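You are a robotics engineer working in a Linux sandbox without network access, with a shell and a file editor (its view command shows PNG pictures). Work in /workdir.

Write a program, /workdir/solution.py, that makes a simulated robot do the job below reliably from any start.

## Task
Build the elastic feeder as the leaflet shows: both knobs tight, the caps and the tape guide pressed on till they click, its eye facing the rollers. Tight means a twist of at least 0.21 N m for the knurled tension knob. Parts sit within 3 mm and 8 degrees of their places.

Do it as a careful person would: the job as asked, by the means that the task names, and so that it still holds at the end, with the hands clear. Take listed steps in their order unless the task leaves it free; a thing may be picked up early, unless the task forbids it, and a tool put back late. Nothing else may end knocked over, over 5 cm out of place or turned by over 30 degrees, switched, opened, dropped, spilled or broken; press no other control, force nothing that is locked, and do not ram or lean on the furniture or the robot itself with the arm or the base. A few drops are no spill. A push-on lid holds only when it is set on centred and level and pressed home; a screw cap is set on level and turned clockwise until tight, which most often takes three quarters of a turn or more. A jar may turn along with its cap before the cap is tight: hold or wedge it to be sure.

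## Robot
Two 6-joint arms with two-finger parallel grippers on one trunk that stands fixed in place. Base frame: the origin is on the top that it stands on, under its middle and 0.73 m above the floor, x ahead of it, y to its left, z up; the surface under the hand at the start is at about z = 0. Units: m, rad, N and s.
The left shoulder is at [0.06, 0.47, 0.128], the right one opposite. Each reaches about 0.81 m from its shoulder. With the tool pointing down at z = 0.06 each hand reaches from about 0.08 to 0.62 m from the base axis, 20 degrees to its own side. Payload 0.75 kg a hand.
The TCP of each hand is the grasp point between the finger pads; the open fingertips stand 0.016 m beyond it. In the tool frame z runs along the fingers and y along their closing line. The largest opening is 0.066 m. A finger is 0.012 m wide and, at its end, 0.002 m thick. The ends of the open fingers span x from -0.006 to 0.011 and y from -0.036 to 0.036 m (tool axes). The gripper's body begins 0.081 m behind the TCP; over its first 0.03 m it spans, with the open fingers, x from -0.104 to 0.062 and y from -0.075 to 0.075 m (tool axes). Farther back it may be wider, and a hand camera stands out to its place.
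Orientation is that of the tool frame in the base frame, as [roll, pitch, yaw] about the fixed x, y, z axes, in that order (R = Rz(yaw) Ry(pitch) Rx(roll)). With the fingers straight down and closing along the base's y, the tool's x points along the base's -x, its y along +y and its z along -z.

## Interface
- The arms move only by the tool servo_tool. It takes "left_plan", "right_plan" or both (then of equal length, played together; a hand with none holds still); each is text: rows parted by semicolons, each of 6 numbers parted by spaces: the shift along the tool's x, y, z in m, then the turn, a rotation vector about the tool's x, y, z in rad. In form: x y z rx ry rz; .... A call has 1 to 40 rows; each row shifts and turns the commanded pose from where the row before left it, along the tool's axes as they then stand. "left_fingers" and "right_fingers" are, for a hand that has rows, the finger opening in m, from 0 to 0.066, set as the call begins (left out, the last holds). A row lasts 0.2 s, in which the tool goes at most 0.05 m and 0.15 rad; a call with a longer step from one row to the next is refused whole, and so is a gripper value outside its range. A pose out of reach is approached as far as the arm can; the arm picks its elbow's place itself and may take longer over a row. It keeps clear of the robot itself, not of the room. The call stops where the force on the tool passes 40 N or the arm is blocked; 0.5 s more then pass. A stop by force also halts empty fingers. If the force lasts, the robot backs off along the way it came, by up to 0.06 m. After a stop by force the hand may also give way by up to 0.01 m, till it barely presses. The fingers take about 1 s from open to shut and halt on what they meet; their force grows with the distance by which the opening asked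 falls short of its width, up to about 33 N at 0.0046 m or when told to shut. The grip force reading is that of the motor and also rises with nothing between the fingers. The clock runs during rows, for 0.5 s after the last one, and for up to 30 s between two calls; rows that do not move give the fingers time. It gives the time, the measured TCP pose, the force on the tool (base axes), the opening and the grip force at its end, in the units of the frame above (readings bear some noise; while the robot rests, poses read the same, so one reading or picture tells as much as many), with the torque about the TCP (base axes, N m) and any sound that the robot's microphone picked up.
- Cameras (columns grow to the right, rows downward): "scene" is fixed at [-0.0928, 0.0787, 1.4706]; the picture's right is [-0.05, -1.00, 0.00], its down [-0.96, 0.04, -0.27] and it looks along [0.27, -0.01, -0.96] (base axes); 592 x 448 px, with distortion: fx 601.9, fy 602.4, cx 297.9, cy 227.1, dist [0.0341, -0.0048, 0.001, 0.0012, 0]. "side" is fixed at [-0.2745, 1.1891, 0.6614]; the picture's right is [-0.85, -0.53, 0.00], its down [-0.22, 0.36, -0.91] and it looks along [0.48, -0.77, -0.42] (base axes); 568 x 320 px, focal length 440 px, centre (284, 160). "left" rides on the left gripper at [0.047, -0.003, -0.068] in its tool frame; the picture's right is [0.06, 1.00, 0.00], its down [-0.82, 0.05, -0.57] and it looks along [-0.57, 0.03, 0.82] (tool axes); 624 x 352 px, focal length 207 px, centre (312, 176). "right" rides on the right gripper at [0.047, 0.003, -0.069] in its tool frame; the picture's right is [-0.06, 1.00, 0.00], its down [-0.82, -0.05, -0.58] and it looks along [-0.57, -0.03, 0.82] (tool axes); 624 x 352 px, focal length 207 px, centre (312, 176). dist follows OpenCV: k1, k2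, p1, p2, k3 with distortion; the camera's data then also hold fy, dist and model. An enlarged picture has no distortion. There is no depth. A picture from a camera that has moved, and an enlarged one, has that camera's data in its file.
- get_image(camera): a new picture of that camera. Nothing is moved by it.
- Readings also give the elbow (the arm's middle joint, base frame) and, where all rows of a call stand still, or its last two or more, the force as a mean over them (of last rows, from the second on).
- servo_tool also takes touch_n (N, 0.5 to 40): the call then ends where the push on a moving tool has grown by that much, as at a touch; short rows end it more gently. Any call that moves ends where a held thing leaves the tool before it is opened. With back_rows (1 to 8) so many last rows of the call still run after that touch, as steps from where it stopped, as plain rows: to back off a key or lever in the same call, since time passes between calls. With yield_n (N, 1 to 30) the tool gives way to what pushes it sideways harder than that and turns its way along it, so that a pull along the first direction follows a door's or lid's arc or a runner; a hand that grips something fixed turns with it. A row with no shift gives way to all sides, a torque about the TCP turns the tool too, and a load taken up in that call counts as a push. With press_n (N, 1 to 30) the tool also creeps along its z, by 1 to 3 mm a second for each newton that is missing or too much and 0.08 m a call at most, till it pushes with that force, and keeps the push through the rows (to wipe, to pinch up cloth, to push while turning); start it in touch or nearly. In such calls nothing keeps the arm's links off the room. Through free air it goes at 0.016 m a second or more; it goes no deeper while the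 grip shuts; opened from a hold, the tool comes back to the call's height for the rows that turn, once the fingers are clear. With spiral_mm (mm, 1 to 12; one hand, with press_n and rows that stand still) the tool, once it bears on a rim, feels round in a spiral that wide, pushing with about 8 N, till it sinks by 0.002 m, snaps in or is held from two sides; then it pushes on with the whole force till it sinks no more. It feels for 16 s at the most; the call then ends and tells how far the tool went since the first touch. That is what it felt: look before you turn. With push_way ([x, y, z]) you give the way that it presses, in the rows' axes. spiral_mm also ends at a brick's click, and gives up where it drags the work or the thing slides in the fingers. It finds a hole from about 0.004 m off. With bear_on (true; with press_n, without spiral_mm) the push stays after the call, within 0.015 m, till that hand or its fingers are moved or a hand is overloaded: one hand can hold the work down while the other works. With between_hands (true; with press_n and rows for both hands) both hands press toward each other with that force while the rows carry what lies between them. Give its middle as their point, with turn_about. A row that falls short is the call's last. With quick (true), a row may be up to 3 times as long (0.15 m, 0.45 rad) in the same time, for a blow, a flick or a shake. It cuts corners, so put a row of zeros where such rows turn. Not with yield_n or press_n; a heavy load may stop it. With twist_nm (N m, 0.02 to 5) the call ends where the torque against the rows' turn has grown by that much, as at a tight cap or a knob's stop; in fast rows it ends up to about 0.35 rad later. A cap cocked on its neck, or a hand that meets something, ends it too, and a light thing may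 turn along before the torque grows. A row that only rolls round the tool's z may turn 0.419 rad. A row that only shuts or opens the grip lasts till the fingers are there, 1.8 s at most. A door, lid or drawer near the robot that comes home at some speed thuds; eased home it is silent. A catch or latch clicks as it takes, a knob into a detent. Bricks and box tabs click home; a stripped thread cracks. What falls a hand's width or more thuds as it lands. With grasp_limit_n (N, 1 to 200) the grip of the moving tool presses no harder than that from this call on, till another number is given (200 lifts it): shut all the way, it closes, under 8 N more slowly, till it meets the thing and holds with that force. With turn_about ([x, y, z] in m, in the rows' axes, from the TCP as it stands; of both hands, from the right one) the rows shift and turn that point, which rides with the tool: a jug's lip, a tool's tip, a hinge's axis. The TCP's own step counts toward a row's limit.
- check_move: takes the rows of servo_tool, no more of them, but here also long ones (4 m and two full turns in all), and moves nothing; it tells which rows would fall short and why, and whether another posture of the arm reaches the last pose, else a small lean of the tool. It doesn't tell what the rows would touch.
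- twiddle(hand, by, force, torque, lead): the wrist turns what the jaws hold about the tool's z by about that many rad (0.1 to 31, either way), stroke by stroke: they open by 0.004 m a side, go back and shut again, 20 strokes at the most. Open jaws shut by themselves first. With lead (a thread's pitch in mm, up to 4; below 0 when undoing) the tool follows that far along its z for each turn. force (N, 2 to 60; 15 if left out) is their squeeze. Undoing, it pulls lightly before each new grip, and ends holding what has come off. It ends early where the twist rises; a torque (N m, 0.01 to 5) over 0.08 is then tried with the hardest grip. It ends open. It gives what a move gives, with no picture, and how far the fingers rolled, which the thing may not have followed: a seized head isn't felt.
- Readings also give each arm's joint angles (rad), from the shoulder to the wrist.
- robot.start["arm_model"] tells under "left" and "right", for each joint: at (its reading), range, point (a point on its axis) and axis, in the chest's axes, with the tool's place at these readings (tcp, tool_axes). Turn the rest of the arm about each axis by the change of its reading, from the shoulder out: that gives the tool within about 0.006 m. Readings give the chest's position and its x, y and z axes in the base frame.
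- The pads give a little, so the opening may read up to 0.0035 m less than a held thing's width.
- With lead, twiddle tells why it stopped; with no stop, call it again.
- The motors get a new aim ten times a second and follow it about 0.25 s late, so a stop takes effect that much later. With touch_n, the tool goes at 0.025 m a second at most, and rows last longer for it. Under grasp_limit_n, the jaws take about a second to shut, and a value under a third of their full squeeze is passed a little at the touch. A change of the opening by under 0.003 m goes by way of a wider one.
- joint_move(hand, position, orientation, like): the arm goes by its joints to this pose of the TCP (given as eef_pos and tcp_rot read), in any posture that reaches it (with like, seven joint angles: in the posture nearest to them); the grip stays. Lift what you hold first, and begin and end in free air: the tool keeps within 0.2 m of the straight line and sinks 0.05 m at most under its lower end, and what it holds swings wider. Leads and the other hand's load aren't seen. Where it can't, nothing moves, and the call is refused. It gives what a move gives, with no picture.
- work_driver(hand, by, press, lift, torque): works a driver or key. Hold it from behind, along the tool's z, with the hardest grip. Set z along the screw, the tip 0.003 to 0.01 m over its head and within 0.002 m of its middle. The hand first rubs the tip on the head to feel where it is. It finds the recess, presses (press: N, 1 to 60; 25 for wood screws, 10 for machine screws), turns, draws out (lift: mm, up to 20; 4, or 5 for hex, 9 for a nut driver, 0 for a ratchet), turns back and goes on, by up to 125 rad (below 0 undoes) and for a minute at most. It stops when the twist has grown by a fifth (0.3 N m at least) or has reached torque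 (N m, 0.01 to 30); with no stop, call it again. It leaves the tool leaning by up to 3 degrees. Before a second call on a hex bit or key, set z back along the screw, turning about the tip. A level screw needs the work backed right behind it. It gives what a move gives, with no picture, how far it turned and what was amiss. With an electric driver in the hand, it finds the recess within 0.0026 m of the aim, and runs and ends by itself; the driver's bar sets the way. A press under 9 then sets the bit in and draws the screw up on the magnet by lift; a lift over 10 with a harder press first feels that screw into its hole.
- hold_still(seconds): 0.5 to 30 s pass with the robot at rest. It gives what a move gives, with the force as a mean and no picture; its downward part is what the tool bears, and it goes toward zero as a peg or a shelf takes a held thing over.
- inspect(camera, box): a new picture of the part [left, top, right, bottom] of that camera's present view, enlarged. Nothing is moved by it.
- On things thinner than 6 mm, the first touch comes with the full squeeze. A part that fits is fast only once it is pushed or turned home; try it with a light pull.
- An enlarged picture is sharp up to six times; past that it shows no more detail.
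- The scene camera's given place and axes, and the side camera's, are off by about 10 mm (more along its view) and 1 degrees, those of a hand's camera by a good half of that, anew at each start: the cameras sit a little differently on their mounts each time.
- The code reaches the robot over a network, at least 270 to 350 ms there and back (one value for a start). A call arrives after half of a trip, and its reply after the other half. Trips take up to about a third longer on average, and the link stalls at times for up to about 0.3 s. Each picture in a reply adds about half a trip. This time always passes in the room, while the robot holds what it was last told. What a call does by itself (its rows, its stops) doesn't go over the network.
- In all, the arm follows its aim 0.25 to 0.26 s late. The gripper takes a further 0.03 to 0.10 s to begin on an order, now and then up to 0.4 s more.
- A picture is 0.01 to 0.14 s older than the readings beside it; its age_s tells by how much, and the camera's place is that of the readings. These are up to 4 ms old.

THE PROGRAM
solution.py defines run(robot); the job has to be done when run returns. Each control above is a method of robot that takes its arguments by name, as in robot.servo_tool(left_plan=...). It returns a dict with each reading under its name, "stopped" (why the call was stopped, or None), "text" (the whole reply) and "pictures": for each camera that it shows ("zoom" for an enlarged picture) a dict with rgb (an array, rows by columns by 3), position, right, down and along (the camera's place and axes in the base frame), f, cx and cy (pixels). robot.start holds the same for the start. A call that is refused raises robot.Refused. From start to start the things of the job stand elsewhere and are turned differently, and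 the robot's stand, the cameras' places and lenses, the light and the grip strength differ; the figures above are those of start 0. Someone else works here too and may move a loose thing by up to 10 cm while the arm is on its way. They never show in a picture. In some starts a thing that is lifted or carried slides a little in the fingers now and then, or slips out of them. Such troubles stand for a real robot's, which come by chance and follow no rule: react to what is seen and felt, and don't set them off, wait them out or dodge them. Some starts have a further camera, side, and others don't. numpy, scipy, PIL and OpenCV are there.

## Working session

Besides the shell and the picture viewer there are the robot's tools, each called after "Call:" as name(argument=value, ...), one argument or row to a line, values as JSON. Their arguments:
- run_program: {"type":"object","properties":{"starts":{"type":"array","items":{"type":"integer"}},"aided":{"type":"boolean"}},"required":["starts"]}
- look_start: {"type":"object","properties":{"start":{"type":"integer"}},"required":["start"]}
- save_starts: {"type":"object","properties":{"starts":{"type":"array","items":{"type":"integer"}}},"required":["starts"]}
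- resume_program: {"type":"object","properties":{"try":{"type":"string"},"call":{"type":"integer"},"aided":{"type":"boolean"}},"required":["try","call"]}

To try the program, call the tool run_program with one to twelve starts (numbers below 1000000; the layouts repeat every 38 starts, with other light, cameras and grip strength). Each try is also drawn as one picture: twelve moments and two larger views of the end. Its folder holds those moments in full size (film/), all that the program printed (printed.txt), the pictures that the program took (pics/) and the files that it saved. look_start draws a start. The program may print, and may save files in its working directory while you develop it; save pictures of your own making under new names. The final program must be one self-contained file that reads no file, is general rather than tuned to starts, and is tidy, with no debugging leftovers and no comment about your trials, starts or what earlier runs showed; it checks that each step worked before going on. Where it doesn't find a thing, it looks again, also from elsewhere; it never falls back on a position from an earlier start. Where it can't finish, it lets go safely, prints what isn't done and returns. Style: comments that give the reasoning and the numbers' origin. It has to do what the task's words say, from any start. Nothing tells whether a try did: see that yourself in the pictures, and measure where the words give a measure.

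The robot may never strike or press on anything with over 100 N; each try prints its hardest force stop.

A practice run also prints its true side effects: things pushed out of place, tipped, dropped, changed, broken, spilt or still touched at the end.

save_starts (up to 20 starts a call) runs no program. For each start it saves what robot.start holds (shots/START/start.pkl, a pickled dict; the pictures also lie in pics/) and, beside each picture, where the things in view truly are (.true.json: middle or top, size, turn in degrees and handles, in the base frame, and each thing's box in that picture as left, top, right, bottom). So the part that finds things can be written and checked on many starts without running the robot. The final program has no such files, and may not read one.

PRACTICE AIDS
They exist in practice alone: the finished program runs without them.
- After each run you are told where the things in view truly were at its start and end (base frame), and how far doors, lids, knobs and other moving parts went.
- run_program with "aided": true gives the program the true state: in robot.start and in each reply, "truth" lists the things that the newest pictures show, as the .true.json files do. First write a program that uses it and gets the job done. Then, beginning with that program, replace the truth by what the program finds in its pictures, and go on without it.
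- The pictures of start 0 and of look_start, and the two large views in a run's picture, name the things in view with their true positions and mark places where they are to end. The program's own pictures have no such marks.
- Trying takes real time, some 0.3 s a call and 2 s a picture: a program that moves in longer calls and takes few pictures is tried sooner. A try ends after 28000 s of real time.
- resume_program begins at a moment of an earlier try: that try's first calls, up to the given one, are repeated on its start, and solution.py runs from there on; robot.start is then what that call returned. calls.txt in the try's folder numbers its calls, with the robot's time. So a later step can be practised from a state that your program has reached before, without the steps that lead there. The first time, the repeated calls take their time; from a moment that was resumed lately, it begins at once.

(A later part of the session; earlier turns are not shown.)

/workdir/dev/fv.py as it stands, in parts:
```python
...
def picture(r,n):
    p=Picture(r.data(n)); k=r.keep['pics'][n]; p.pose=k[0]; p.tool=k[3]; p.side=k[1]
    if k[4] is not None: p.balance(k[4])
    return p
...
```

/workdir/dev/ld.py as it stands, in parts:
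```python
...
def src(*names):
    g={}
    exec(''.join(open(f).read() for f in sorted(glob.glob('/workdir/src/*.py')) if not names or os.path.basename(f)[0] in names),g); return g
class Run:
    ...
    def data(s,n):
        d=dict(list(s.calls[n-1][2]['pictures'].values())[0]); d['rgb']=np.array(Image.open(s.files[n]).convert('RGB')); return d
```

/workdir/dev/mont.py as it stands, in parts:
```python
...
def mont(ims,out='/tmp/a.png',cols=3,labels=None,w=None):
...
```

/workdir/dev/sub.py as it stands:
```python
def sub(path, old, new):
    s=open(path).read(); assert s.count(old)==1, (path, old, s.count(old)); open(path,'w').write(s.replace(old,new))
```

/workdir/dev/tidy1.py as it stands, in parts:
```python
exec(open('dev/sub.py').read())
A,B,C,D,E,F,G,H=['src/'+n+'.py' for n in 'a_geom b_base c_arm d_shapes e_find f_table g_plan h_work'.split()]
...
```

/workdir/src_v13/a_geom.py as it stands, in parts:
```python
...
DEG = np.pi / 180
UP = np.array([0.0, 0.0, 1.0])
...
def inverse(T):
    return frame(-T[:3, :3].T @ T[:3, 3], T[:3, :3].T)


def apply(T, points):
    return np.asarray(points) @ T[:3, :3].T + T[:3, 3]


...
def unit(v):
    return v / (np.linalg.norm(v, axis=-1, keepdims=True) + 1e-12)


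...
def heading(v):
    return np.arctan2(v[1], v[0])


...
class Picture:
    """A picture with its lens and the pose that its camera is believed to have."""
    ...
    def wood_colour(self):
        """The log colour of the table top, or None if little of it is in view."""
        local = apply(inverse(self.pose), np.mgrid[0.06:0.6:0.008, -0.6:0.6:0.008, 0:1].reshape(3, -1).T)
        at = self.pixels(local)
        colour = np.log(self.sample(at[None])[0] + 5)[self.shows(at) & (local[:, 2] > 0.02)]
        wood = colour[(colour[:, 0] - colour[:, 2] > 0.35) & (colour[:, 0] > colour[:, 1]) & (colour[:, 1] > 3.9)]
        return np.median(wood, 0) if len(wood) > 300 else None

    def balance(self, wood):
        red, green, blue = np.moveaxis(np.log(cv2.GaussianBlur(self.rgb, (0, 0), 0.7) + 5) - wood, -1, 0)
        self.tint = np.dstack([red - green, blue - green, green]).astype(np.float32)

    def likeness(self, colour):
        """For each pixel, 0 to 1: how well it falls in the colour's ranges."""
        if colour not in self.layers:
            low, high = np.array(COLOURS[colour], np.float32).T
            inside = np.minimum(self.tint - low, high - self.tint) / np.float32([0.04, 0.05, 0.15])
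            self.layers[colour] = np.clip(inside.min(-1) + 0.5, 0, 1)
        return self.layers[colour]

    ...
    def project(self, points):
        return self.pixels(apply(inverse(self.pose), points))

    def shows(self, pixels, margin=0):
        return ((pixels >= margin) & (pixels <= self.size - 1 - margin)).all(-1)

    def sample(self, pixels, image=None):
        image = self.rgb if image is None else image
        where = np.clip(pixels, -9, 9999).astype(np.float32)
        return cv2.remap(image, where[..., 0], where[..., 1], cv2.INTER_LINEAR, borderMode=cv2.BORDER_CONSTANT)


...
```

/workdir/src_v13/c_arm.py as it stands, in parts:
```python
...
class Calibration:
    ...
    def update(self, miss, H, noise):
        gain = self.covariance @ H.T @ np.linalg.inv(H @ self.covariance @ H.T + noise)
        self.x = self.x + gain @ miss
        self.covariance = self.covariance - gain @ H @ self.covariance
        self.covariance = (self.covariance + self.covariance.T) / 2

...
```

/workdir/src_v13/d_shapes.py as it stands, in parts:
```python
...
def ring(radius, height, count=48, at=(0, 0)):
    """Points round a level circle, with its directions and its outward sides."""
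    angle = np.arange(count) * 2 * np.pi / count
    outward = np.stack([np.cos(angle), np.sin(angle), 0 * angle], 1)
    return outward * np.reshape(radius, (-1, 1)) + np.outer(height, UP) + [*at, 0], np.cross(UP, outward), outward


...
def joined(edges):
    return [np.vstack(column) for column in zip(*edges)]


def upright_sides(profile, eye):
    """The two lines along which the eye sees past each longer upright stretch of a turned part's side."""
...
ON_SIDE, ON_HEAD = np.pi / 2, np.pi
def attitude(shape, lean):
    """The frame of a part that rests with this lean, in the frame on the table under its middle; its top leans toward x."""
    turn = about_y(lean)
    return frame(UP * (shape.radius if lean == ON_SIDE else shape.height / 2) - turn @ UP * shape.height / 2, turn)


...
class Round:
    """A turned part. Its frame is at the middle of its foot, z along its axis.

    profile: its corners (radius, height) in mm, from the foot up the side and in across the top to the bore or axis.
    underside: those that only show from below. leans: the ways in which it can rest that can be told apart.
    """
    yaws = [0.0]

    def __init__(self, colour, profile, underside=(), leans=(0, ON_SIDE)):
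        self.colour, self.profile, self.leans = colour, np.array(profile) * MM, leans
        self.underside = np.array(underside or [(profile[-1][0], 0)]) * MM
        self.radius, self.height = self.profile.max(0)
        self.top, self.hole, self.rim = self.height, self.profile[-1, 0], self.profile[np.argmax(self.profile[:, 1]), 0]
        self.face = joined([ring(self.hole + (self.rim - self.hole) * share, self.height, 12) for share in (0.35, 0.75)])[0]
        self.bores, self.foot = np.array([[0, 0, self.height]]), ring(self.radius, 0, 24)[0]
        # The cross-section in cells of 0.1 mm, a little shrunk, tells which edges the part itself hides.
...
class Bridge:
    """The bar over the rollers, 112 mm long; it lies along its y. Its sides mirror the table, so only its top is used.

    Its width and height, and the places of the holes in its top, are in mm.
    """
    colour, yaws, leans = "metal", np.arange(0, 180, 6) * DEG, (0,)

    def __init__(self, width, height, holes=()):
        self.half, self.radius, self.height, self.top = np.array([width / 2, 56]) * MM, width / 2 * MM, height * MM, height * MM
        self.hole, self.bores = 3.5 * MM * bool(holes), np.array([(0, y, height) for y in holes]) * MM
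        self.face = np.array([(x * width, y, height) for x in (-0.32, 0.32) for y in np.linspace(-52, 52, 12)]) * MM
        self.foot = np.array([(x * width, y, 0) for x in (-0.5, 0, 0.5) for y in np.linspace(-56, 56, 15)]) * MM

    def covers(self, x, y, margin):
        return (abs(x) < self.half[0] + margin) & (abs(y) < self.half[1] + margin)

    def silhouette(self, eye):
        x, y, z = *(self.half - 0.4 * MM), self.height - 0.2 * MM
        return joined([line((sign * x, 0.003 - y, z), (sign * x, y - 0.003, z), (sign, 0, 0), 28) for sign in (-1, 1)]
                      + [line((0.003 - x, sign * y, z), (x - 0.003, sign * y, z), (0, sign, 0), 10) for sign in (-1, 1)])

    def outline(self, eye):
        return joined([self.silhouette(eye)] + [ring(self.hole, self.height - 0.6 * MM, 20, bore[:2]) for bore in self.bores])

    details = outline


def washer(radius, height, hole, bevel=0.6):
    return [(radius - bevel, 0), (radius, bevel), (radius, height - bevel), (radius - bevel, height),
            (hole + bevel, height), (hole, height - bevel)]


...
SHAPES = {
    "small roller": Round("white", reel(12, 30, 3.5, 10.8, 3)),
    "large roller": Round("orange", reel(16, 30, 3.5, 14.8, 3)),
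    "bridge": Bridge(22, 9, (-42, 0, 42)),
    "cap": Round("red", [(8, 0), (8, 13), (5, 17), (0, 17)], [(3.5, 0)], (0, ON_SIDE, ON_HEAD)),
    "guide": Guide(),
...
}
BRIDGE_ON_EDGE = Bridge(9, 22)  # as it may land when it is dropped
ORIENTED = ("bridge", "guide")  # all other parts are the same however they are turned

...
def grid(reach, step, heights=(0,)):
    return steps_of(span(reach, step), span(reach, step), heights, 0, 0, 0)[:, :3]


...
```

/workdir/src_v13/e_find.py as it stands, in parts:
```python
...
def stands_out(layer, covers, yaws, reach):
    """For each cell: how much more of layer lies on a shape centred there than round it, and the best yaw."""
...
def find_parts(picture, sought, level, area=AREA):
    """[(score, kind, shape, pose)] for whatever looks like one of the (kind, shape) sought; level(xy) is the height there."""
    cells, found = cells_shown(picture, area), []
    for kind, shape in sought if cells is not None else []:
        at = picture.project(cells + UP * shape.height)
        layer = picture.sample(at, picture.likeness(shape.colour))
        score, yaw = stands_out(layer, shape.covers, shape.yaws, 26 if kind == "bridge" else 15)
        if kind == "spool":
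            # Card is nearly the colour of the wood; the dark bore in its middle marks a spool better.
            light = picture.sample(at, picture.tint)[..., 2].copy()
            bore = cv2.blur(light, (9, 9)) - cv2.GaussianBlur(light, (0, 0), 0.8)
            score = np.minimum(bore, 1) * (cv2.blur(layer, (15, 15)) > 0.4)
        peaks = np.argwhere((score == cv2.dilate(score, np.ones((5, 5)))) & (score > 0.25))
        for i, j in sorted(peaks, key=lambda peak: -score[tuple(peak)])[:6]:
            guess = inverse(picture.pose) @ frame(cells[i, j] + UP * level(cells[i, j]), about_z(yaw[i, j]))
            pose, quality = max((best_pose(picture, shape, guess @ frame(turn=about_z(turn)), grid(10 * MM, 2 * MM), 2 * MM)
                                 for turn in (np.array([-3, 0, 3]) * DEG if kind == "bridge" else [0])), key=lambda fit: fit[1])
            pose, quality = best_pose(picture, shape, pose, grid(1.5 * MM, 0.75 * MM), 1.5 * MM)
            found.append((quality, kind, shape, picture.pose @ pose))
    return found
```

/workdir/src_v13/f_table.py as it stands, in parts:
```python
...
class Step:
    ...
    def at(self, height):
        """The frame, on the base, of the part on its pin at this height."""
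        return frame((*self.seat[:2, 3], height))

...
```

```bash
cd /workdir; cat src/g_plan.py; grep -n "def likeness" -B22 -A28 src/a_geom.py src/b_base.py | cut -d- -f3- | head -90
```

```text
# ---------------------------------------------------------------- choosing the arm and the grip

# How far above a part's foot the fingertips stay, in mm: deep grips hold best and press in line.
TIP_HEIGHT = {"small roller": 7, "large roller": 7, "spool": 22, "guide": 8, "cap": 4.5, "knob": 3,
              "collar": 2.5, "bridge": 2, "pad": 2, "plate": 2}
# Leaning the fingers outward lengthens the reach by 0.2 m per rad; leaning them back keeps the hand off the shoulder.
TILTS = np.array([0.0, 0.12, 0.24, 0.36, 0.48, -0.26, -0.52])
ROUND = np.arange(-180, 180, 10) * DEG
# The gap between each open finger and a part: wide to take it, narrow among the pins.
WIDE_GAP, NARROW_GAP = 8 * MM, 4 * MM
# The corners of the fingertips in the tool frame, and the most that the hand can lean before its body meets the table.
TIPS, STEEP = np.array([[-3, 0, 16], [6, 0, 16]]) * MM, 40 * DEG


def grip_on(part, yaw, tilt, ahead=0.0, bank=0.0):
    """The tool's pose in the frame of a part that it holds. ahead: off the part's middle, toward yaw. bank: a lean sideways."""
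    tool = pointing_down((0, 0, 0), yaw, tilt) @ frame(turn=turn_by([bank, 0, 0]))
    tips = TIP_HEIGHT[part.kind] * MM
    held = min(part.shape.height - tips, 0.024)
    # The middle of the pads' touch lies on the part's axis. The fingers are centred 2 mm off the tool's z,
    # but a knob belongs on that z, round which the wrist rolls.
    tool[:2, 3] = -apply(tool, [0 if part.kind == "knob" else 2 * MM, 0, 0.016 - held / 2])[:2]
    tool[2, 3] = tips + abs(bank) * part.shape.radius - apply(tool, TIPS)[:, 2].min()
    return shifted(tool, about_z(yaw)[:, 0] * ahead)


def grip_across(shape, lean, yaw, tilt):
    """The tool's pose, in the frame on the table under a part with this lean, with the pads' ends on the part's middle."""
    tool = pointing_down((0, 0, 0), yaw, tilt)
    tool[:3, 3] = apply(attitude(shape, lean), UP * shape.height / 2) - apply(tool, [2 * MM, 0, 12 * MM])
    return shifted(tool, UP * max(0, 2.5 * MM - apply(tool, TIPS)[:, 2].min()))


def rise_over(part):
    """How far the hand rises from its grip until the fingertips are level with the part's top."""
    return part.top - (2 if part.lean else TIP_HEIGHT[part.kind]) * MM


def opening_for(part, gap):
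    return min(0.066, 2 * (part.shape.radius + gap))


def turns_allowed(part):
    """Yaws of a grip in the part's frame: the bridge is held across, the guide's eye must lie between the fingers."""
    if part.kind == "bridge":
        return np.array([-90, 90]) * DEG
    if part.kind == "guide":
        return np.array([-110, -100, -90, -80, -70, 70, 80, 90, 100, 110]) * DEG
    return ROUND


def stances(part, rough):
    """Pairs of a grip's (tilt, ahead, bank) and what its unsteadiness costs, the steadiest first.

    The bridge allows only two yaws. For a rough carry out of a tight place it may also be held off its middle, and with
    a bank of 0.12 rad, which takes the hand's body 12 mm aside and lifts one fingertip by only 3 mm.
    """
    odd = [(0, 0)]
    if rough and part.kind == "bridge":
        odd = product(np.array([0, -20, 20, -30, 30, -40, 40]) * MM, (0, -0.12, 0.12))
    # A knob's knurled rim holds poorly in leaning fingers.
    weights = [14 if part.kind == "knob" else 4, 0.05 / MM, 10]
    return sorted((((tilt, *rest), np.abs([tilt, *rest]) @ weights) for rest in odd for tilt in TILTS), key=lambda pair: pair[1])


class Surroundings:
    """The table as it is for one part: all else on it, with ever wider margins."""

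    def __init__(self, table, part):
        self.part, self.mishaps, self.base = part, table.mishaps, table.calibration.base
        self.reliefs = [table.relief(margin, [part]) for margin in (1.5 * MM, 4 * MM, 8 * MM, 14 * MM)]

    def site(self, pose, gap=WIDE_GAP):
        return Site(self, pose, rise_over(self.part) + 0.03, gap)

    def pin_site(self, step):
        return Site(self, self.base @ step.at(step.rest), step.entry - step.rest + 0.02, NARROW_GAP)

    def free_places(self, near, count):
        """Free places on the table, at least 4 cm apart and as close as can be to all the points near."""
        relief, shape = self.reliefs[0], self.part.shape
        room = cv2.distanceTransform((relief.heights == 0).astype(np.uint8), cv2.DIST_L2, 5) * relief.CELL
        places = places_in(np.array([[0.1, -0.5], [0.56, 0.5]]), 0.01)
        # Close to its shoulder an arm has to fold up too far.
        places = places[np.min([np.linalg.norm((places - shoulder)[:, :2], axis=1) for shoulder in SHOULDER.values()], 0) > 0.26]
        spare = room[relief.cells(places)] - shape.radius
        # Room for the fingers is worth a longer reach.
        rank = np.max([np.linalg.norm(places[:, :2] - point[:2], axis=1) for point in near], 0) - 2 * np.minimum(spare, 0.04)
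        chosen = []
        for i in np.argsort(rank):
            if len(chosen) < count and spare[i] > 0.012 and all(np.linalg.norm(places[i] - other) > 0.04 for other in chosen) \
                    and self.stands(places[i]):
                chosen.append(places[i])
        return chosen

    def stands(self, place):
        """The poses in which the part has room to stand at this place."""
        poses = [on_table(*place[:2], yaw) for yaw in (np.arange(0, 180, 30) * DEG if self.part.kind in ORIENTED else [0])]
        return [pose for pose in poses if self.reliefs[2].headroom(apply(pose, self.part.shape.foot)) >= 0]

    def free_sites(self, near):
        return [self.site(pose) for place in self.free_places(near, 10) for pose in self.stands(place)]


class Site:
    """A place where a part is taken or put, with the room round it. The hand comes down to it by rise."""

    def __init__(self, surroundings, pose, rise, gap):
        self.surroundings, self.part, self.pose, self.rise, self.gap = surroundings, surroundings.part, pose, rise, gap
        self.points = hand_points(opening_for(self.part, 0), opening_for(self.part, gap))
        self.known = {}

    def cost(self, arm, grip):
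        """How awkward this grip is here, from 0 to about 8; infinite where it can't be had."""
        tool = self.pose @ grip
        q = np.array([arm.readings_at(tool), arm.readings_at(shifted(tool, UP * self.rise))])
        spare = min((q - JOINT_LOW).min(), (JOINT_HIGH - q).min())
        if spare < 0.02:
            return np.inf
        points = apply(tool, self.points)
        room = sum(relief.headroom(points) > 0 for relief in self.surroundings.reliefs)
        # What has gone wrong from one side is better tried from another.
        mishaps = sum(np.linalg.norm((tool - other)[:2, 3]) < 0.03 and np.linalg.norm(turn_of(inverse(tool) @ other)) < 0.4
                      for other in self.surroundings.mishaps)
        # Joints near their limits leave no room for corrections, and neither does a folded or nearly straight elbow.
        posture = 8 * max(0, 0.25 - spare) + max(0, 6 * (q[0, 2] - 2.5), 15 * (0.7 - q[1, 2])) + 0.1 * abs(q[0, 5])
        return (np.inf, 6, 2, 0.5, 0)[room] + posture + 2 * mishaps

    def costs(self, arm, stance):
        """The costs of the grips in this stance, by yaw."""
        if (arm, stance) not in self.known:
            grips = [grip_on(self.part, yaw, *stance) for yaw in turns_allowed(self.part)]
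            self.known[arm, stance] = np.array([self.cost(arm, grip) for grip in grips])
        return self.known[arm, stance]


class Carry:
    """The best way for one hand to take a part from source to target; its cost is infinite if there is none."""

    def __init__(self, arms, source, target, rough=False):
        self.source, self.target, self.part, self.cost = source, target, source.part, np.inf
        yaws = turns_allowed(self.part)
        # Some parts fit only one way round, or half a turn from it.
        barred = (abs(np.sin(yaws[:, None] - yaws)) > 0.01) & (self.part.kind in ORIENTED)
        for (stance, unsteady), arm in product(stances(self.part, rough), arms):
            if unsteady < self.cost and source.costs(arm, stance).min() + unsteady < self.cost:
                total = np.where(barred, np.inf, source.costs(arm, stance)[:, None] + target.costs(arm, stance) + unsteady)
                if total.min() < self.cost:
                    first, last = yaws[list(np.unravel_index(np.argmin(total), total.shape))]
                    self.cost, self.arm, self.spin = total.min(), arm, last - first
                    self.grip, self.last_grip = grip_on(self.part, first, *stance), grip_on(self.part, last, *stance)


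class Righting:
    """The best carry for a fallen part. Taken with the wrist leant toward its top and set down with the wrist leant the
    other way, it makes nearly a quarter turn. Where the hand can't lean so, it is first moved to where it can."""
    TURNS, MOVES = [(np.pi, STEEP), (0, -STEEP)], [(np.pi, 0), (0, 0)]  # the hand's yaw and tilt

    def __init__(self, arms, surroundings):
        self.part, self.cost, self.spin = surroundings.part, np.inf, 0.0
        self.source, shape = surroundings.site(self.part.pose), self.part.shape
        for arm in arms:
            spots = surroundings.free_places([self.part.position, SHOULDER[arm.side]], 20)
            for yaw, tilt in self.TURNS + self.MOVES:
                turns = [yaw] if self.part.lean == ON_SIDE else ROUND
                grips = [grip_across(shape, self.part.lean, turn, tilt) for turn in turns]
                grip = min(grips, key=lambda grip: self.source.cost(arm, grip))
                taking, lean = self.source.cost(arm, grip) + 8 * (not tilt), self.part.lean - ON_SIDE * bool(tilt)
                last_grip = grip_across(shape, lean, yaw, -tilt)
                if taking >= self.cost:
                    continue
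                for target in [surroundings.site(on_table(*spot[:2], turn)) for spot in spots for turn in ROUND[::2]]:
                    cost = taking + target.cost(arm, last_grip)
                    if lean and cost < self.cost:
                        cost += min(target.cost(arm, grip_across(shape, lean, *turn)) for turn in self.TURNS)
                    if cost < self.cost:
                        self.cost, self.arm, self.grip, self.target, self.last_grip = cost, arm, grip, target, last_grip


def plan_step(table, arms, part, step):
    """The next carry that brings this part to its seat, and the cost of all that are needed.

    Where no hand can do it well alone, the part is first put down where the other hand can take it.
    """
    surroundings, plans = Surroundings(table, part), []
    if part.lean:
        righting = Righting(arms, surroundings)
        return righting.cost + 10, righting, False
    if part.shape is BRIDGE_ON_EDGE:
        # It is tipped over where it stands. The shut fingers then sweep the room that open ones would need.
        site = surroundings.site(part.pose, 2 * WIDE_GAP)
        tipping = Carry(arms, site, site, rough=True)
        return tipping.cost + 10, tipping, False
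    target = surroundings.pin_site(step)
    for gap, surcharge in ((WIDE_GAP, 0), (NARROW_GAP, 4)):
        source = surroundings.site(part.pose, gap)
        direct = Carry(arms, source, target)
        plans.append((direct.cost + surcharge, direct))
        for spot in surroundings.free_sites(SHOULDER.values()) if direct.cost > 4 else []:
            first = Carry(arms, source, spot, rough=True)
            plans.append((first.cost + Carry(arms, spot, target).cost + 4 + surcharge, first))
        if min(cost for cost, _ in plans) < 10:
            break
    cost, carry = min(plans, key=lambda plan: plan[0])
    return cost, carry, carry.target is target


def plan_strokes(table, arms, knob, pose):
    """The arm, its tilt and its yaws, clockwise, for the longest strokes on a knob at this pose; None if there are none."""
    site, yaws = Site(Surroundings(table, knob), pose, rise_over(knob) + 0.02, WIDE_GAP), turns_allowed(knob)
    plans = []
    for arm, tilt, first in product(arms, TILTS, range(len(yaws))):
        costs = site.costs(arm, (tilt,))[(first - np.arange(len(yaws))) % len(yaws)]
        length = np.argmin(costs < 5)
        if length > 3:
            merit = length - 10 * (tilt != 0) - 20 * abs(tilt) - 2 * costs[:length].mean()
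            plans.append((merit, arm, tilt, yaws[first] - 10 * DEG * np.arange(length)))
    return max(plans, key=lambda plan: plan[0])[1:] if plans else None


# ---------------------------------------------------------------- the way there

def yaw_of(tool):
    return heading(tool[:3, 1]) - np.pi / 2


def route(arm, goal, points, roomy, tight):
    """Tool poses from where the arm is to goal: round its shoulder, and as high as things on the way need.

    Beside things too tall to pass over, the relief with the tight margin counts in place of the roomy one.
    """
    start, pivot = arm.aimed_pose, SHOULDER[arm.side]
    ends = []
    for T in (start, goal):
        angle, waist = heading(T[:3, 3] - pivot), heading(T[:3, 3] - T[:3, 2] * HAND - pivot)
        ends.append([np.hypot(*(T[:2, 3] - pivot[:2])), angle, T[2, 3], wrap(yaw_of(T) - waist) + wrap(waist - angle)])
    ends = np.array(ends)
    lean = [about_z(-yaw_of(T)) @ T[:3, :3] for T in (start, goal)]
    change = ends[1] - ends[0]
    count = int(max(np.hypot(change[0], change[1] * ends[:, 0].max()) / 0.025, abs(change[1] + change[3]) / 0.1,
                    abs(change[3]) / 0.1)) + 2
    apart = np.maximum(0, abs(np.subtract.outer(np.arange(count), np.arange(count))) - 1)
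    ways = []
    for inward in (0, 0.04, 0.08, 0.14, 0.22):
        poses, lift, blocked = [], [], 0
        for share in np.linspace(0, 1, count):
            r, angle, z, yaw = ends[0] + change * share
            r -= inward * min(1, 1.5 * np.sin(np.pi * share))
            turn = about_z(angle + yaw) @ lean[0] @ turn_by(turn_of(lean[0].T @ lean[1]) * share)
            poses.append(frame((pivot[0] + r * np.cos(angle), pivot[1] + r * np.sin(angle), z), turn))
            below = apply(poses[-1], points)
            # Any loose part may have been moved, so the way also clears the tallest of them everywhere.
            gaps = [np.minimum(relief.gaps(below), below[:, 2] - SHAPES["spool"].top) for relief in (roomy, tight)]
            # No lift clears the robot's pole: such a way only counts as a bad one.
            blocked += sum(gap.min() < -0.4 for gap in gaps)
            needs = [0.015 - gap[gap > -0.4].min(initial=0.015) for gap in gaps]
            lift.append(needs[int(needs[0] > needs[1] + 0.12)])
        # Rise one step early and sink one late, and no steeper than 1 in 1.
        lift = (np.array(lift) - 0.025 * apart).max(1)
        poses = [shifted(T, UP * min(up, 0.3)) for T, up in zip(poses, lift)]
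        ways.append((lift.max() + 0.3 * inward + 0.2 * blocked + 0.05 * sum(not arm.reaches(T) for T in poses), poses))
    return min(ways, key=lambda way: way[0])[1]
        self.rgb = data["rgb"].astype(np.float32)
        self.focal = np.array([data["f"], data.get("fy", data["f"])])
        # The lens data count from the picture's corner, arrays from the first pixel's middle.
        self.centre = np.array([data["cx"], data["cy"]]) - 0.5
        self.distortion = data.get("dist")
        u, _, v = np.linalg.svd(np.array([data["right"], data["down"], data["along"]]).T)
        self.pose = frame(data["position"], u @ v)
        self.size = np.array(self.rgb.shape[1::-1])
        self.layers = {}

    def wood_colour(self):
        """The log colour of the table top, or None if little of it is in view."""
        local = apply(inverse(self.pose), np.mgrid[0.06:0.6:0.008, -0.6:0.6:0.008, 0:1].reshape(3, -1).T)
        at = self.pixels(local)
        colour = np.log(self.sample(at[None])[0] + 5)[self.shows(at) & (local[:, 2] > 0.02)]
        wood = colour[(colour[:, 0] - colour[:, 2] > 0.35) & (colour[:, 0] > colour[:, 1]) & (colour[:, 1] > 3.9)]
        return np.median(wood, 0) if len(wood) > 300 else None

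    def balance(self, wood):
        red, green, blue = np.moveaxis(np.log(cv2.GaussianBlur(self.rgb, (0, 0), 0.7) + 5) - wood, -1, 0)
        self.tint = np.dstack([red - green, blue - green, green]).astype(np.float32)

src/a_geom.py:171:    def likeness(self, colour):
        """For each pixel, 0 to 1: how well it falls in the colour's ranges."""
        if colour not in self.layers:
            low, high = np.array(COLOURS[colour], np.float32).T
            inside = np.minimum(self.tint - low, high - self.tint) / np.float32([0.04, 0.05, 0.15])
            self.layers[colour] = np.clip(inside.min(-1) + 0.5, 0, 1)
        return self.layers[colour]

    def smoothed(self, blur):
        blur = round(blur * 4) / 4
        if blur not in self.layers:
            # The root evens out the contrast between bright and shaded places.
            self.layers[blur] = cv2.GaussianBlur(np.sqrt(self.rgb), (0, 0), blur)
        return self.layers[blur]

    def changes(self, blur):
        """The products (xx, xy, yy) of the colour's slopes, scaled so that a step gives its height at any blur."""
        key = "changes", round(blur * 4) / 4
        if key not in self.layers:
            x, y = (cv2.Sobel(self.smoothed(blur), -1, *order) * (key[1] * 2.5 / 8) for order in ((1, 0), (0, 1)))
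            self.layers[key] = np.dstack([(x * x).sum(-1), (x * y).sum(-1), (y * y).sum(-1)])
        return self.layers[key]

    def pixels(self, local):
        """Where points given in the camera's own frame appear."""
        xy = local[..., :2] / np.maximum(local[..., 2:], 1e-3)
        if self.distortion is not None:
            k1, k2, p1, p2 = self.distortion[:4]
            x, y = xy[..., 0], xy[..., 1]
```

```bash
cd /workdir; cat dev/x1.py dev/x2.py; cat dev/g2.py | head -40; grep -n "def zoom_on" -A22 src/c_arm.py; grep -n "class Overview" -A50 src/c_arm.py
```

```text
# DEV: rollers are on already; do the bridge only
def _build(self):
    for s in STEPS[:4]:
        p=Part(s.kind, SHAPES[s.kind], np.eye(4), 1); self.table.assign(p, s)
    self.done+=STEPS[:3]
    self.insist(self.prepare); self.table.assign(p,None)
    first=[True]
    def act():
        if first: first.pop(); self.hint=np.array([.44,-.2,0])
        return self.attempt(STEPS[3])
    self.insist(act); note_step(self, STEPS[3])
Job.build=_build
_fp=find_parts
def find_parts(picture,sought,level,area=AREA):
    r=_fp(picture,sought,level,area)
    b=[(round(s,2),'EDGE' if sh is BRIDGE_ON_EDGE else 'flat',p[:2,3].round(3).tolist(),round(heading(p[:,0])/DEG)) for s,k,sh,p in r if k=='bridge' and s>.3]
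    if b: dbg('sight',b)
    return r
from ld import *
import json
g=src(); globals().update(g)
d='/workdir/runs/034_start37/pics/'
fs=sorted(glob.glob(d+'*.png'),key=lambda f:int(os.path.basename(f).split('_')[0]))
woods={}
for f in fs:
    n=int(os.path.basename(f).split('_')[0])
    if not 200<=n<=330: continue
    j=json.load(open(f[:-4]+'.json')); j['rgb']=np.array(Image.open(f).convert('RGB')); p=Picture(j)
    cam='scene' if j['position'][2]>1 else 'l' if j['position'][1]>0 else 'r'
    if 'zoom' not in f:
        w=p.wood_colour()
        if w is not None: woods[cam]=w
    if cam not in woods: continue
    p.balance(woods[cam])
    r=find_parts(p,[('bridge',BRIDGE_ON_EDGE)],lambda xy:0.)
    good=[round(s,2) for s,k,sh,T in r if np.linalg.norm(T[:2,3]-[.559,-.377])<.05]
    bad=[round(s,2) for s,k,sh,T in r if np.linalg.norm(T[:2,3]-[.559,-.377])>=.05]
    print(os.path.basename(f),cam,bool(p.shows(p.project(np.array([.559,-.377,.02])))),max(good,default=0),max(bad,default=0))
from ld import *
import sys,time
g=src(); globals().update(g)
def load(d,k=0):
    r=Run(d); n,name,x,cov,gm,loose,leaf,corr,arms=r.keep['steps'][k]
    cal=Calibration(); cal.x=x.copy(); cal.given_mount=gm
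    t=Table(cal); t.leaflet=leaf
    for kind,pose,score,shades in loose:
        p=Part(kind,SHAPES[kind],pose.copy(),score); p.shades=list(shades); t.loose.append(p)
    for s in STEPS[:k%len(r.keep['steps'])+1]: t.assign(Part(s.kind,SHAPES[s.kind],np.eye(4),1),s)
    A=[]
    for side in SHOULDER:
        a=Arm.__new__(Arm); a.side=side; a.calibration=cal; A.append(a)
    return t,A
RUNS=sorted(d for p in('024','027','028') for d in glob.glob('/workdir/runs/%s_start*'%p))
if __name__=='__main__':
    for d in RUNS:
        t,A=load(d); L=t.leaflet
        def ld(p):
            pts=apply(p.pose,p.shape.foot); q=apply(inverse(L),pts)
            return np.hypot(np.maximum(-q[:,0],0),np.maximum(abs(q[:,1])-LEAFLET[1],0)).min()
        near=sorted((ld(p),p.kind) for p in t.loose)[:2]
        gaps=sorted((np.linalg.norm(apply(a.pose,a.shape.foot)[:,None,:2]-apply(b.pose,b.shape.foot)[None,:,:2],axis=-1).min(),a.kind,b.kind) for i,a in enumerate(t.loose) for b in t.loose[:i])[:1]
        print(os.path.basename(d),L[:2,3].round(2),round(heading(L[:,0])/DEG),[(k,round(v*1e3)) for v,k in near],[(round(v*1e3),a,b) for v,a,b in gaps], 'reach %.2f'%max(min(np.linalg.norm((p.position-s)[:2]) for s in SHOULDER.values()) for p in t.loose))
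    t,A=load('028_start22',-1); p=[p for p in t.loose if p.kind=='bridge'][0]; p.pose=on_table(.523,-.256,61*DEG)
    S=Surroundings(t,p); site=S.site(p.pose,NARROW_GAP)
    for along in (-.03,-.02,-.01,0,.01,.02,.03):
        print(along,np.array([[site.cost(A[1],frame((0,along,0))@grip_on(p,y,tl)) for tl in TILTS] for y in turns_allowed(p)]).round(1).tolist())
330:    def zoom_on(self, shape, pose, slack):
331-        """An enlarged picture of a shape at this pose, with slack round it."""
332-        camera = self.calibration.camera(self.side, self.q)
333-        local = apply(inverse(camera) @ pose, hull(shape))
334-        at, size = self.lens.pixels(local), self.lens.size
335-        low, high = at.min(0), at.max(0)
336-        # Pictures stay sharp up to six times.
337-        half = np.clip((((high - low) / 2 + slack * self.lens.focal / local[:, 2].mean()) / size).max(), 1 / 12, 1 / 2) * size
338-        middle = np.clip((low + high) / 2, half, size - half)
339-        return self.look(np.r_[middle - half, middle + half].round())
340-
341-
342-class Overview:
343-    """The fixed camera over the table; its given pose is corrected once the hands know where the base is."""
344-
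345-    def __init__(self, robot):
346-        self.robot, self.correction, self.wood = robot, np.eye(4), None
347-
348-    def look(self, box=None):
349-        if box is None:
350-            picture = Picture(self.robot.get_image(camera="scene")["pictures"]["scene"])
351-            wood = picture.wood_colour()
352-            self.wood = np.log(picture.rgb.mean((0, 1)) + 5) if wood is None else wood
342:class Overview:
343-    """The fixed camera over the table; its given pose is corrected once the hands know where the base is."""
344-
345-    def __init__(self, robot):
346-        self.robot, self.correction, self.wood = robot, np.eye(4), None
347-
348-    def look(self, box=None):
349-        if box is None:
350-            picture = Picture(self.robot.get_image(camera="scene")["pictures"]["scene"])
351-            wood = picture.wood_colour()
352-            self.wood = np.log(picture.rgb.mean((0, 1)) + 5) if wood is None else wood
353-        else:
354-            picture = Picture(self.robot.inspect(camera="scene", box=[int(v) for v in box])["pictures"]["zoom"])
355-        picture.pose = self.correction @ picture.pose
356-        picture.balance(self.wood)
357-        #D note_picture(picture, None)
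358-        return picture
359-
360-    def tiles(self, whole, places):
361-        """Enlarged pictures that cover these places; they overlap by more than a part's size."""
362-        at, size, overlap = whole.project(places), whole.size / 2.6, 30
363-        at = at[whole.shows(at)]
364-        if len(at):
365-            low, high = at.min(0), np.maximum(at.max(0), at.min(0) + size)
366-            counts = np.ceil((high - low - overlap) / (size - overlap) - 1e-6).astype(int)
367-            for x in np.linspace(low[0], high[0] - size[0], counts[0]):
368-                for y in np.linspace(low[1], high[1] - size[1], counts[1]):
369-                    corner = np.minimum([x, y], whole.size - size)
370-                    if ((at > corner + overlap / 2) & (at < corner + size - overlap / 2)).all(1).any():
371-                        yield self.look(np.r_[corner, corner + size])
```

```bash
cd /workdir; grep -n "^COLOURS" -B4 -A16 src/a_geom.py; cd dev; cat > x3.py <<'E'
from ld import *
import fv
g=src(); globals().update(g)
r=Run('038_start327'); ims=[];labs=[]
P=np.array([.209,.2,.056])
for n in sorted(r.files):
    if n<545 or n>640: continue
    p=fv.picture(r,n); at=p.project(P)
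    if p.shows(at,20) and apply(inverse(p.pose),P)[2]>0:
        print(n, at.round(), p.sample(p.project(P+grid(.012,.003))[None],p.tint)[0].mean(0).round(2), p.sample(p.project(P+grid(.012,.003))[None],p.likeness('white'))[0].mean().round(2))
        ims.append(p.rgb.astype(np.uint8)); labs.append(str(n))
mont(ims[:9],cols=3,labels=labs[:9])
E
python x3.py
```

```text
134-
135-# Colours as ranges of log(red / green), log(blue / green) and log(green), each less that of the wood in
136-# the same camera: that takes the light and the camera's colour cast out.
137-ANY = (-9, 9)
138:COLOURS = {"red": ((0.3, 9), (0.0, 9), ANY), "orange": ((0.17, 9), (-9, -0.1), ANY), "blue": ((-9, -0.3), (0.58, 9), ANY),
139-           "yellow": ((-9, 0.1), (-9, -0.35), ANY), "green": ((-9, -0.27), (0.05, 0.32), (-0.9, 9)),
140-           "card": ((-0.15, -0.04), (0.02, 0.18), (-0.45, 0.45)), "black": ((-0.34, -0.1), (0.2, 0.55), (-9, -0.35)),
141-           "metal": ((-0.34, -0.13), (0.22, 0.52), (-0.5, 9)), "white": ((-0.34, -0.13), (0.2, 0.52), (-0.4, 9)),
142-           "wood": ((-0.09, 0.15), (-0.3, 0.13), (-1.0, 0.5)), "not wood": (ANY, (0.13, 9), (-0.9, 9))}
143-
144-
145-class Picture:
146-    """A picture with its lens and the pose that its camera is believed to have."""
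147-
148-    def __init__(self, data):
149-        self.rgb = data["rgb"].astype(np.float32)
150-        self.focal = np.array([data["f"], data.get("fy", data["f"])])
151-        # The lens data count from the picture's corner, arrays from the first pixel's middle.
152-        self.centre = np.array([data["cx"], data["cy"]]) - 0.5
153-        self.distortion = data.get("dist")
154-        u, _, v = np.linalg.svd(np.array([data["right"], data["down"], data["along"]]).T)
548 [327.  87.] [-0.21  0.33  0.17] 1.0
549 [337.  21.] [-0.14  0.22 -0.04] 0.57
550 [330.  62.] [-0.2   0.31 -0.04] 0.85
554 [312. 145.] [-0.21  0.33  0.26] 1.0Traceback (most recent call last):
  File "/workdir/dev/x3.py", line 10, in <module>
    print(n, at.round(), p.sample(p.project(P+grid(.012,.003))[None],p.tint)[0].mean(0).round(2), p.sample(p.project(P+grid(.012,.003))[None],p.likeness('white'))[0].mean().round(2))
                                                                     ^^^^^^
AttributeError: 'Picture' object has no attribute 'tint'
```

```bash
cd /workdir; cat > /tmp/e1.py <<'E'
exec(open('dev/sub.py').read())
sub('src/d_shapes.py','''def washer(radius, height, hole, bevel=0.6):''','''class Lying:
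    """How a spool on its side shows from afar: by its winding, not its card. The frame is on the table under its middle."""
    yaws, hole = np.arange(0, 180, 10) * DEG, 0

    def __init__(self, spool, colour):
        self.spool, self.colour, self.height = spool, colour, spool.radius
        self.face = joined([ring(share * spool.radius, self.height, 12) for share in (0.3, 0.7)])[0]

    def covers(self, x, y, margin):
        return (abs(x) < self.spool.height / 2 + margin) & (abs(y) < self.spool.radius + margin)

    def silhouette(self, eye):
        spool, pose = self.spool, attitude(self.spool, ON_SIDE)
        eye = apply(inverse(pose), eye)
        edges = upright_sides(spool.profile, eye)
        # At an end that shows, the far half of the rim bounds it; at the other, the near half.
        for height, shows in ((0, eye[2] < 0), (spool.height, eye[2] > spool.height)):
            rim = ring(spool.radius, height)
            edges.append([column[(rim[2] @ eye > spool.radius) != shows] for column in rim])
        points, along, _ = joined(edges)
        return apply(pose, points), along @ pose[:3, :3].T, unit(apply(pose, points) - UP * self.height)

    outline = silhouette


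def washer(radius, height, hole, bevel=0.6):''')
sub('src/d_shapes.py','''BRIDGE_ON_EDGE = Bridge(9, 22)  # as it may land when it is dropped
''','''# Two parts look quite different when they land badly after a drop.
BRIDGE_ON_EDGE, SPOOLS_ON_SIDE = Bridge(9, 22), [Lying(SHAPES["spool"], colour) for colour in ("black", "white")]
''')
sub('src/e_find.py','''        score, yaw = stands_out(layer, shape.covers, shape.yaws, 26 if kind == "bridge" else 15)
        if kind == "spool":''','''        score, yaw = stands_out(layer, shape.covers, shape.yaws, 15 if isinstance(shape, Round) else 26)
        if shape.colour == "card":''')
sub('src/e_find.py','''                                 for turn in (np.array([-3, 0, 3]) * DEG if kind == "bridge" else [0])), key=lambda fit: fit[1])''','''                                 for turn in shape.turns), key=lambda fit: fit[1])''')
sub('src/d_shapes.py','''    yaws = [0.0]
''','''    yaws = turns = [0.0]  # the directions that a search tries, and the turns from the best one that a fit tries
''')
sub('src/d_shapes.py','''    colour, yaws, leans = "metal", np.arange(0, 180, 6) * DEG, (0,)
''','''    colour, leans = "metal", (0,)
    yaws, turns = np.arange(0, 180, 6) * DEG, np.array([-3, 0, 3]) * DEG
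''')
sub('src/d_shapes.py','''    yaws, hole = np.arange(0, 180, 10) * DEG, 0
''','''    hole = 0
    # From above it is nearly square, so only its edges tell its direction.
    yaws = turns = np.arange(0, 180, 10) * DEG
''')
E
python /tmp/e1.py; cd dev; cat > x3.py <<'E'
from ld import *
import time
g=src(); globals().update(g)
def pictures(r,lo,hi):
    wood=None
    for n in sorted(r.files):
        k=r.keep['pics'][n]
        if k[4] is None and r.calls[n-1][0]=='get_image':
            wood=Picture(r.data(n)).wood_colour()
        if lo<=n<=hi:
            p=Picture(r.data(n)); p.pose=k[0]; p.balance(wood if k[4] is None else k[4]); yield n,k[1],p
if __name__=='__main__':
    r=Run(sys.argv[1]); P=np.array([*map(float,sys.argv[4:6]),.03])
    for n,side,p in pictures(r,int(sys.argv[2]),int(sys.argv[3])):
        t=time.time(); f=find_parts(p,[('spool',s) for s in SPOOLS_ON_SIDE],lambda xy:0.)
        good=[(round(s,2),sh.colour,T[:2,3].round(3).tolist(),round(heading(T[:,0])/DEG)%180) for s,k,sh,T in f if np.linalg.norm(T[:2,3]-P[:2])<.05]
        bad=[(round(s,2),sh.colour,T[:2,3].round(2).tolist()) for s,k,sh,T in f if np.linalg.norm(T[:2,3]-P[:2])>=.05]
        print(n,side,bool(p.shows(p.project(P))),max(good,default=0),max(bad,default=0),'%.1fs'%(time.time()-t))
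E
python x3.py 038_start327 546 620 .209 .2 | sed 's/np.float..//g'
```

```text
Traceback (most recent call last):
  File "/workdir/dev/x3.py", line 14, in <module>
    for n,side,p in pictures(r,int(sys.argv[2]),int(sys.argv[3])):
                    ~~~~~~~~^^^^^^^^^^^^^^^^^^^^^^^^^^^^^^^^^^^^^
  File "/workdir/dev/x3.py", line 7, in pictures
    k=r.keep['pics'][n]
      ~~~~~~~~~~~~~~^^^
KeyError: 1
```

```bash
cd /workdir/dev; sed -i "s/        k=r.keep\['pics'\]\[n\]/        k=r.keep['pics'].get(n)\n        if k is None: continue/" x3.py; python x3.py 038_start327 546 620 .209 .2 | sed 's/np.float..//g'
```

```text
548 left True ((0.73), 'white', [0.215, 0.2], 20) ((0.66), 'white', [0.53, 0.18]) 0.8s
549 left True ((0.52), 'white', [0.208, 0.192], 40) ((0.4), 'black', [0.31, 0.18]) 0.4s
550 left True ((0.61), 'white', [0.214, 0.194], 40) ((0.49), 'black', [0.34, 0.19]) 0.2s
554 left True ((0.73), 'white', [0.215, 0.185], 20) ((0.87), 'black', [0.34, -0.14]) 0.9s
559 None True ((0.76), 'white', [0.215, 0.201], 20) ((0.71), 'white', [0.26, -0.07]) 1.0s
560 None True ((0.72), 'white', [0.216, 0.201], 20) ((0.46), 'black', [0.15, 0.46]) 0.5s
561 None False 0 ((0.55), 'black', [0.69, -0.72]) 0.8s
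562 None False 0 ((0.44), 'white', [0.55, 0.07]) 0.5s
563 None False 0 ((0.54), 'white', [0.55, 0.17]) 0.4s
564 None False 0 ((0.48), 'black', [0.14, -0.49]) 0.4s
565 None True ((0.74), 'white', [0.213, 0.197], 110) ((0.72), 'white', [0.26, -0.08]) 0.6s
566 None True ((0.71), 'white', [0.213, 0.197], 110) ((0.56), 'white', [0.55, 0.18]) 0.5s
567 None False 0 ((0.49), 'black', [-0.02, -0.02]) 0.3s
568 None True ((0.74), 'white', [0.212, 0.197], 110) ((0.46), 'white', [0.19, -0.03]) 0.6s
569 None True ((0.7), 'white', [0.212, 0.197], 110) ((0.48), 'white', [0.04, 0.67]) 0.7s
572 left True ((0.73), 'white', [0.211, 0.197], 110) ((0.84), 'black', [0.34, -0.12]) 0.8s
575 left True ((0.69), 'white', [0.219, 0.181], 110) ((0.54), 'white', [0.76, 0.58]) 0.9s
580 right True ((0.69), 'white', [0.199, 0.221], 120) ((0.7), 'white', [0.26, -0.08]) 0.8s
585 left False 0 ((0.7), 'white', [0.26, -0.08]) 1.0s
590 right True 0 ((0.59), 'white', [0.26, -0.06]) 0.9s
595 left False 0 ((0.64), 'white', [0.67, 0.18]) 0.8s
598 left False 0 ((0.56), 'white', [0.55, 0.19]) 0.9s
603 right True 0 ((0.59), 'white', [0.63, -0.74]) 1.0s
608 left False 0 ((0.58), 'white', [0.76, 0.17]) 0.8s
613 right False 0 ((0.53), 'black', [0.66, -0.44]) 0.9s
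616 right False 0 ((0.57), 'white', [0.41, -0.69]) 0.9s
619 right False 0 ((0.62), 'white', [0.75, -0.18]) 0.8s
```

```bash
cd /workdir/dev; sed "s/^if __name__=='__main__':/SPOOLS_ON_SIDE=[Round(c,[(20,0),(29,14),(29,42),(20,56),(0,56)]) for c in ('black','white')]\nif 1:/" x3.py > x4.py; sed -i 's/15 if isinstance(shape, Round) else 26/26/' ../src/e_find.py; python x4.py 038_start327 546 620 .209 .2 | sed 's/np.float..//g';  sed -i 's/shape.yaws, 26)/shape.yaws, 15 if isinstance(shape, Round) else 26)/' ../src/e_find.py
```

```text
548 left True ((0.68), 'white', [0.21, 0.198], 0) ((0.55), 'white', [0.5, 0.18]) 0.1s
549 left True ((0.51), 'white', [0.219, 0.192], 0) ((0.39), 'black', [0.29, 0.19]) 0.1s
550 left True ((0.57), 'white', [0.214, 0.2], 0) ((0.5), 'black', [0.32, 0.18]) 0.1s
554 left True ((0.67), 'white', [0.215, 0.195], 0) ((0.67), 'black', [0.33, -0.12]) 0.1s
559 None True ((0.75), 'white', [0.214, 0.196], 0) ((0.7), 'white', [0.26, -0.08]) 0.2s
560 None True ((0.7), 'white', [0.213, 0.197], 0) ((0.47), 'black', [0.16, 0.42]) 0.1s
561 None False 0 ((0.49), 'black', [0.68, -0.69]) 0.1s
562 None False 0 ((0.47), 'white', [0.76, -0.03]) 0.1s
563 None False 0 ((0.51), 'white', [0.55, 0.17]) 0.1s
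564 None False 0 ((0.46), 'black', [0.14, -0.49]) 0.1s
565 None True ((0.7), 'white', [0.213, 0.197], 0) ((0.68), 'white', [0.26, -0.07]) 0.1s
566 None True ((0.69), 'white', [0.213, 0.198], 0) ((0.55), 'white', [0.55, 0.18]) 0.1s
567 None False 0 ((0.49), 'black', [-0.01, -0.02]) 0.1s
568 None True ((0.7), 'white', [0.213, 0.197], 0) ((0.5), 'white', [0.18, -0.04]) 0.1s
569 None True ((0.68), 'white', [0.214, 0.198], 0) ((0.55), 'white', [0.04, 0.67]) 0.1s
572 left True ((0.67), 'white', [0.209, 0.195], 0) ((0.67), 'black', [0.32, -0.1]) 0.1s
575 left True ((0.7), 'white', [0.216, 0.195], 0) ((0.56), 'white', [0.67, 0.55]) 0.1s
580 right True ((0.7), 'white', [0.203, 0.196], 0) ((0.7), 'white', [0.25, -0.08]) 0.1s
585 left False 0 ((0.61), 'white', [0.27, -0.06]) 0.1s
590 right True 0 ((0.56), 'black', [0.39, 0.02]) 0.1s
595 left False 0 ((0.57), 'black', [0.65, 0.45]) 0.1s
598 left False 0 ((0.57), 'black', [0.43, 0.46]) 0.1s
603 right True 0 ((0.57), 'white', [0.48, -0.23]) 0.1s
608 left False 0 ((0.55), 'black', [0.64, 0.47]) 0.1s
613 right False 0 ((0.57), 'black', [0.65, -0.44]) 0.1s
616 right False 0 ((0.6), 'white', [0.4, -0.68]) 0.1s
619 right False 0 ((0.58), 'black', [0.65, -0.45]) 0.1s
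```

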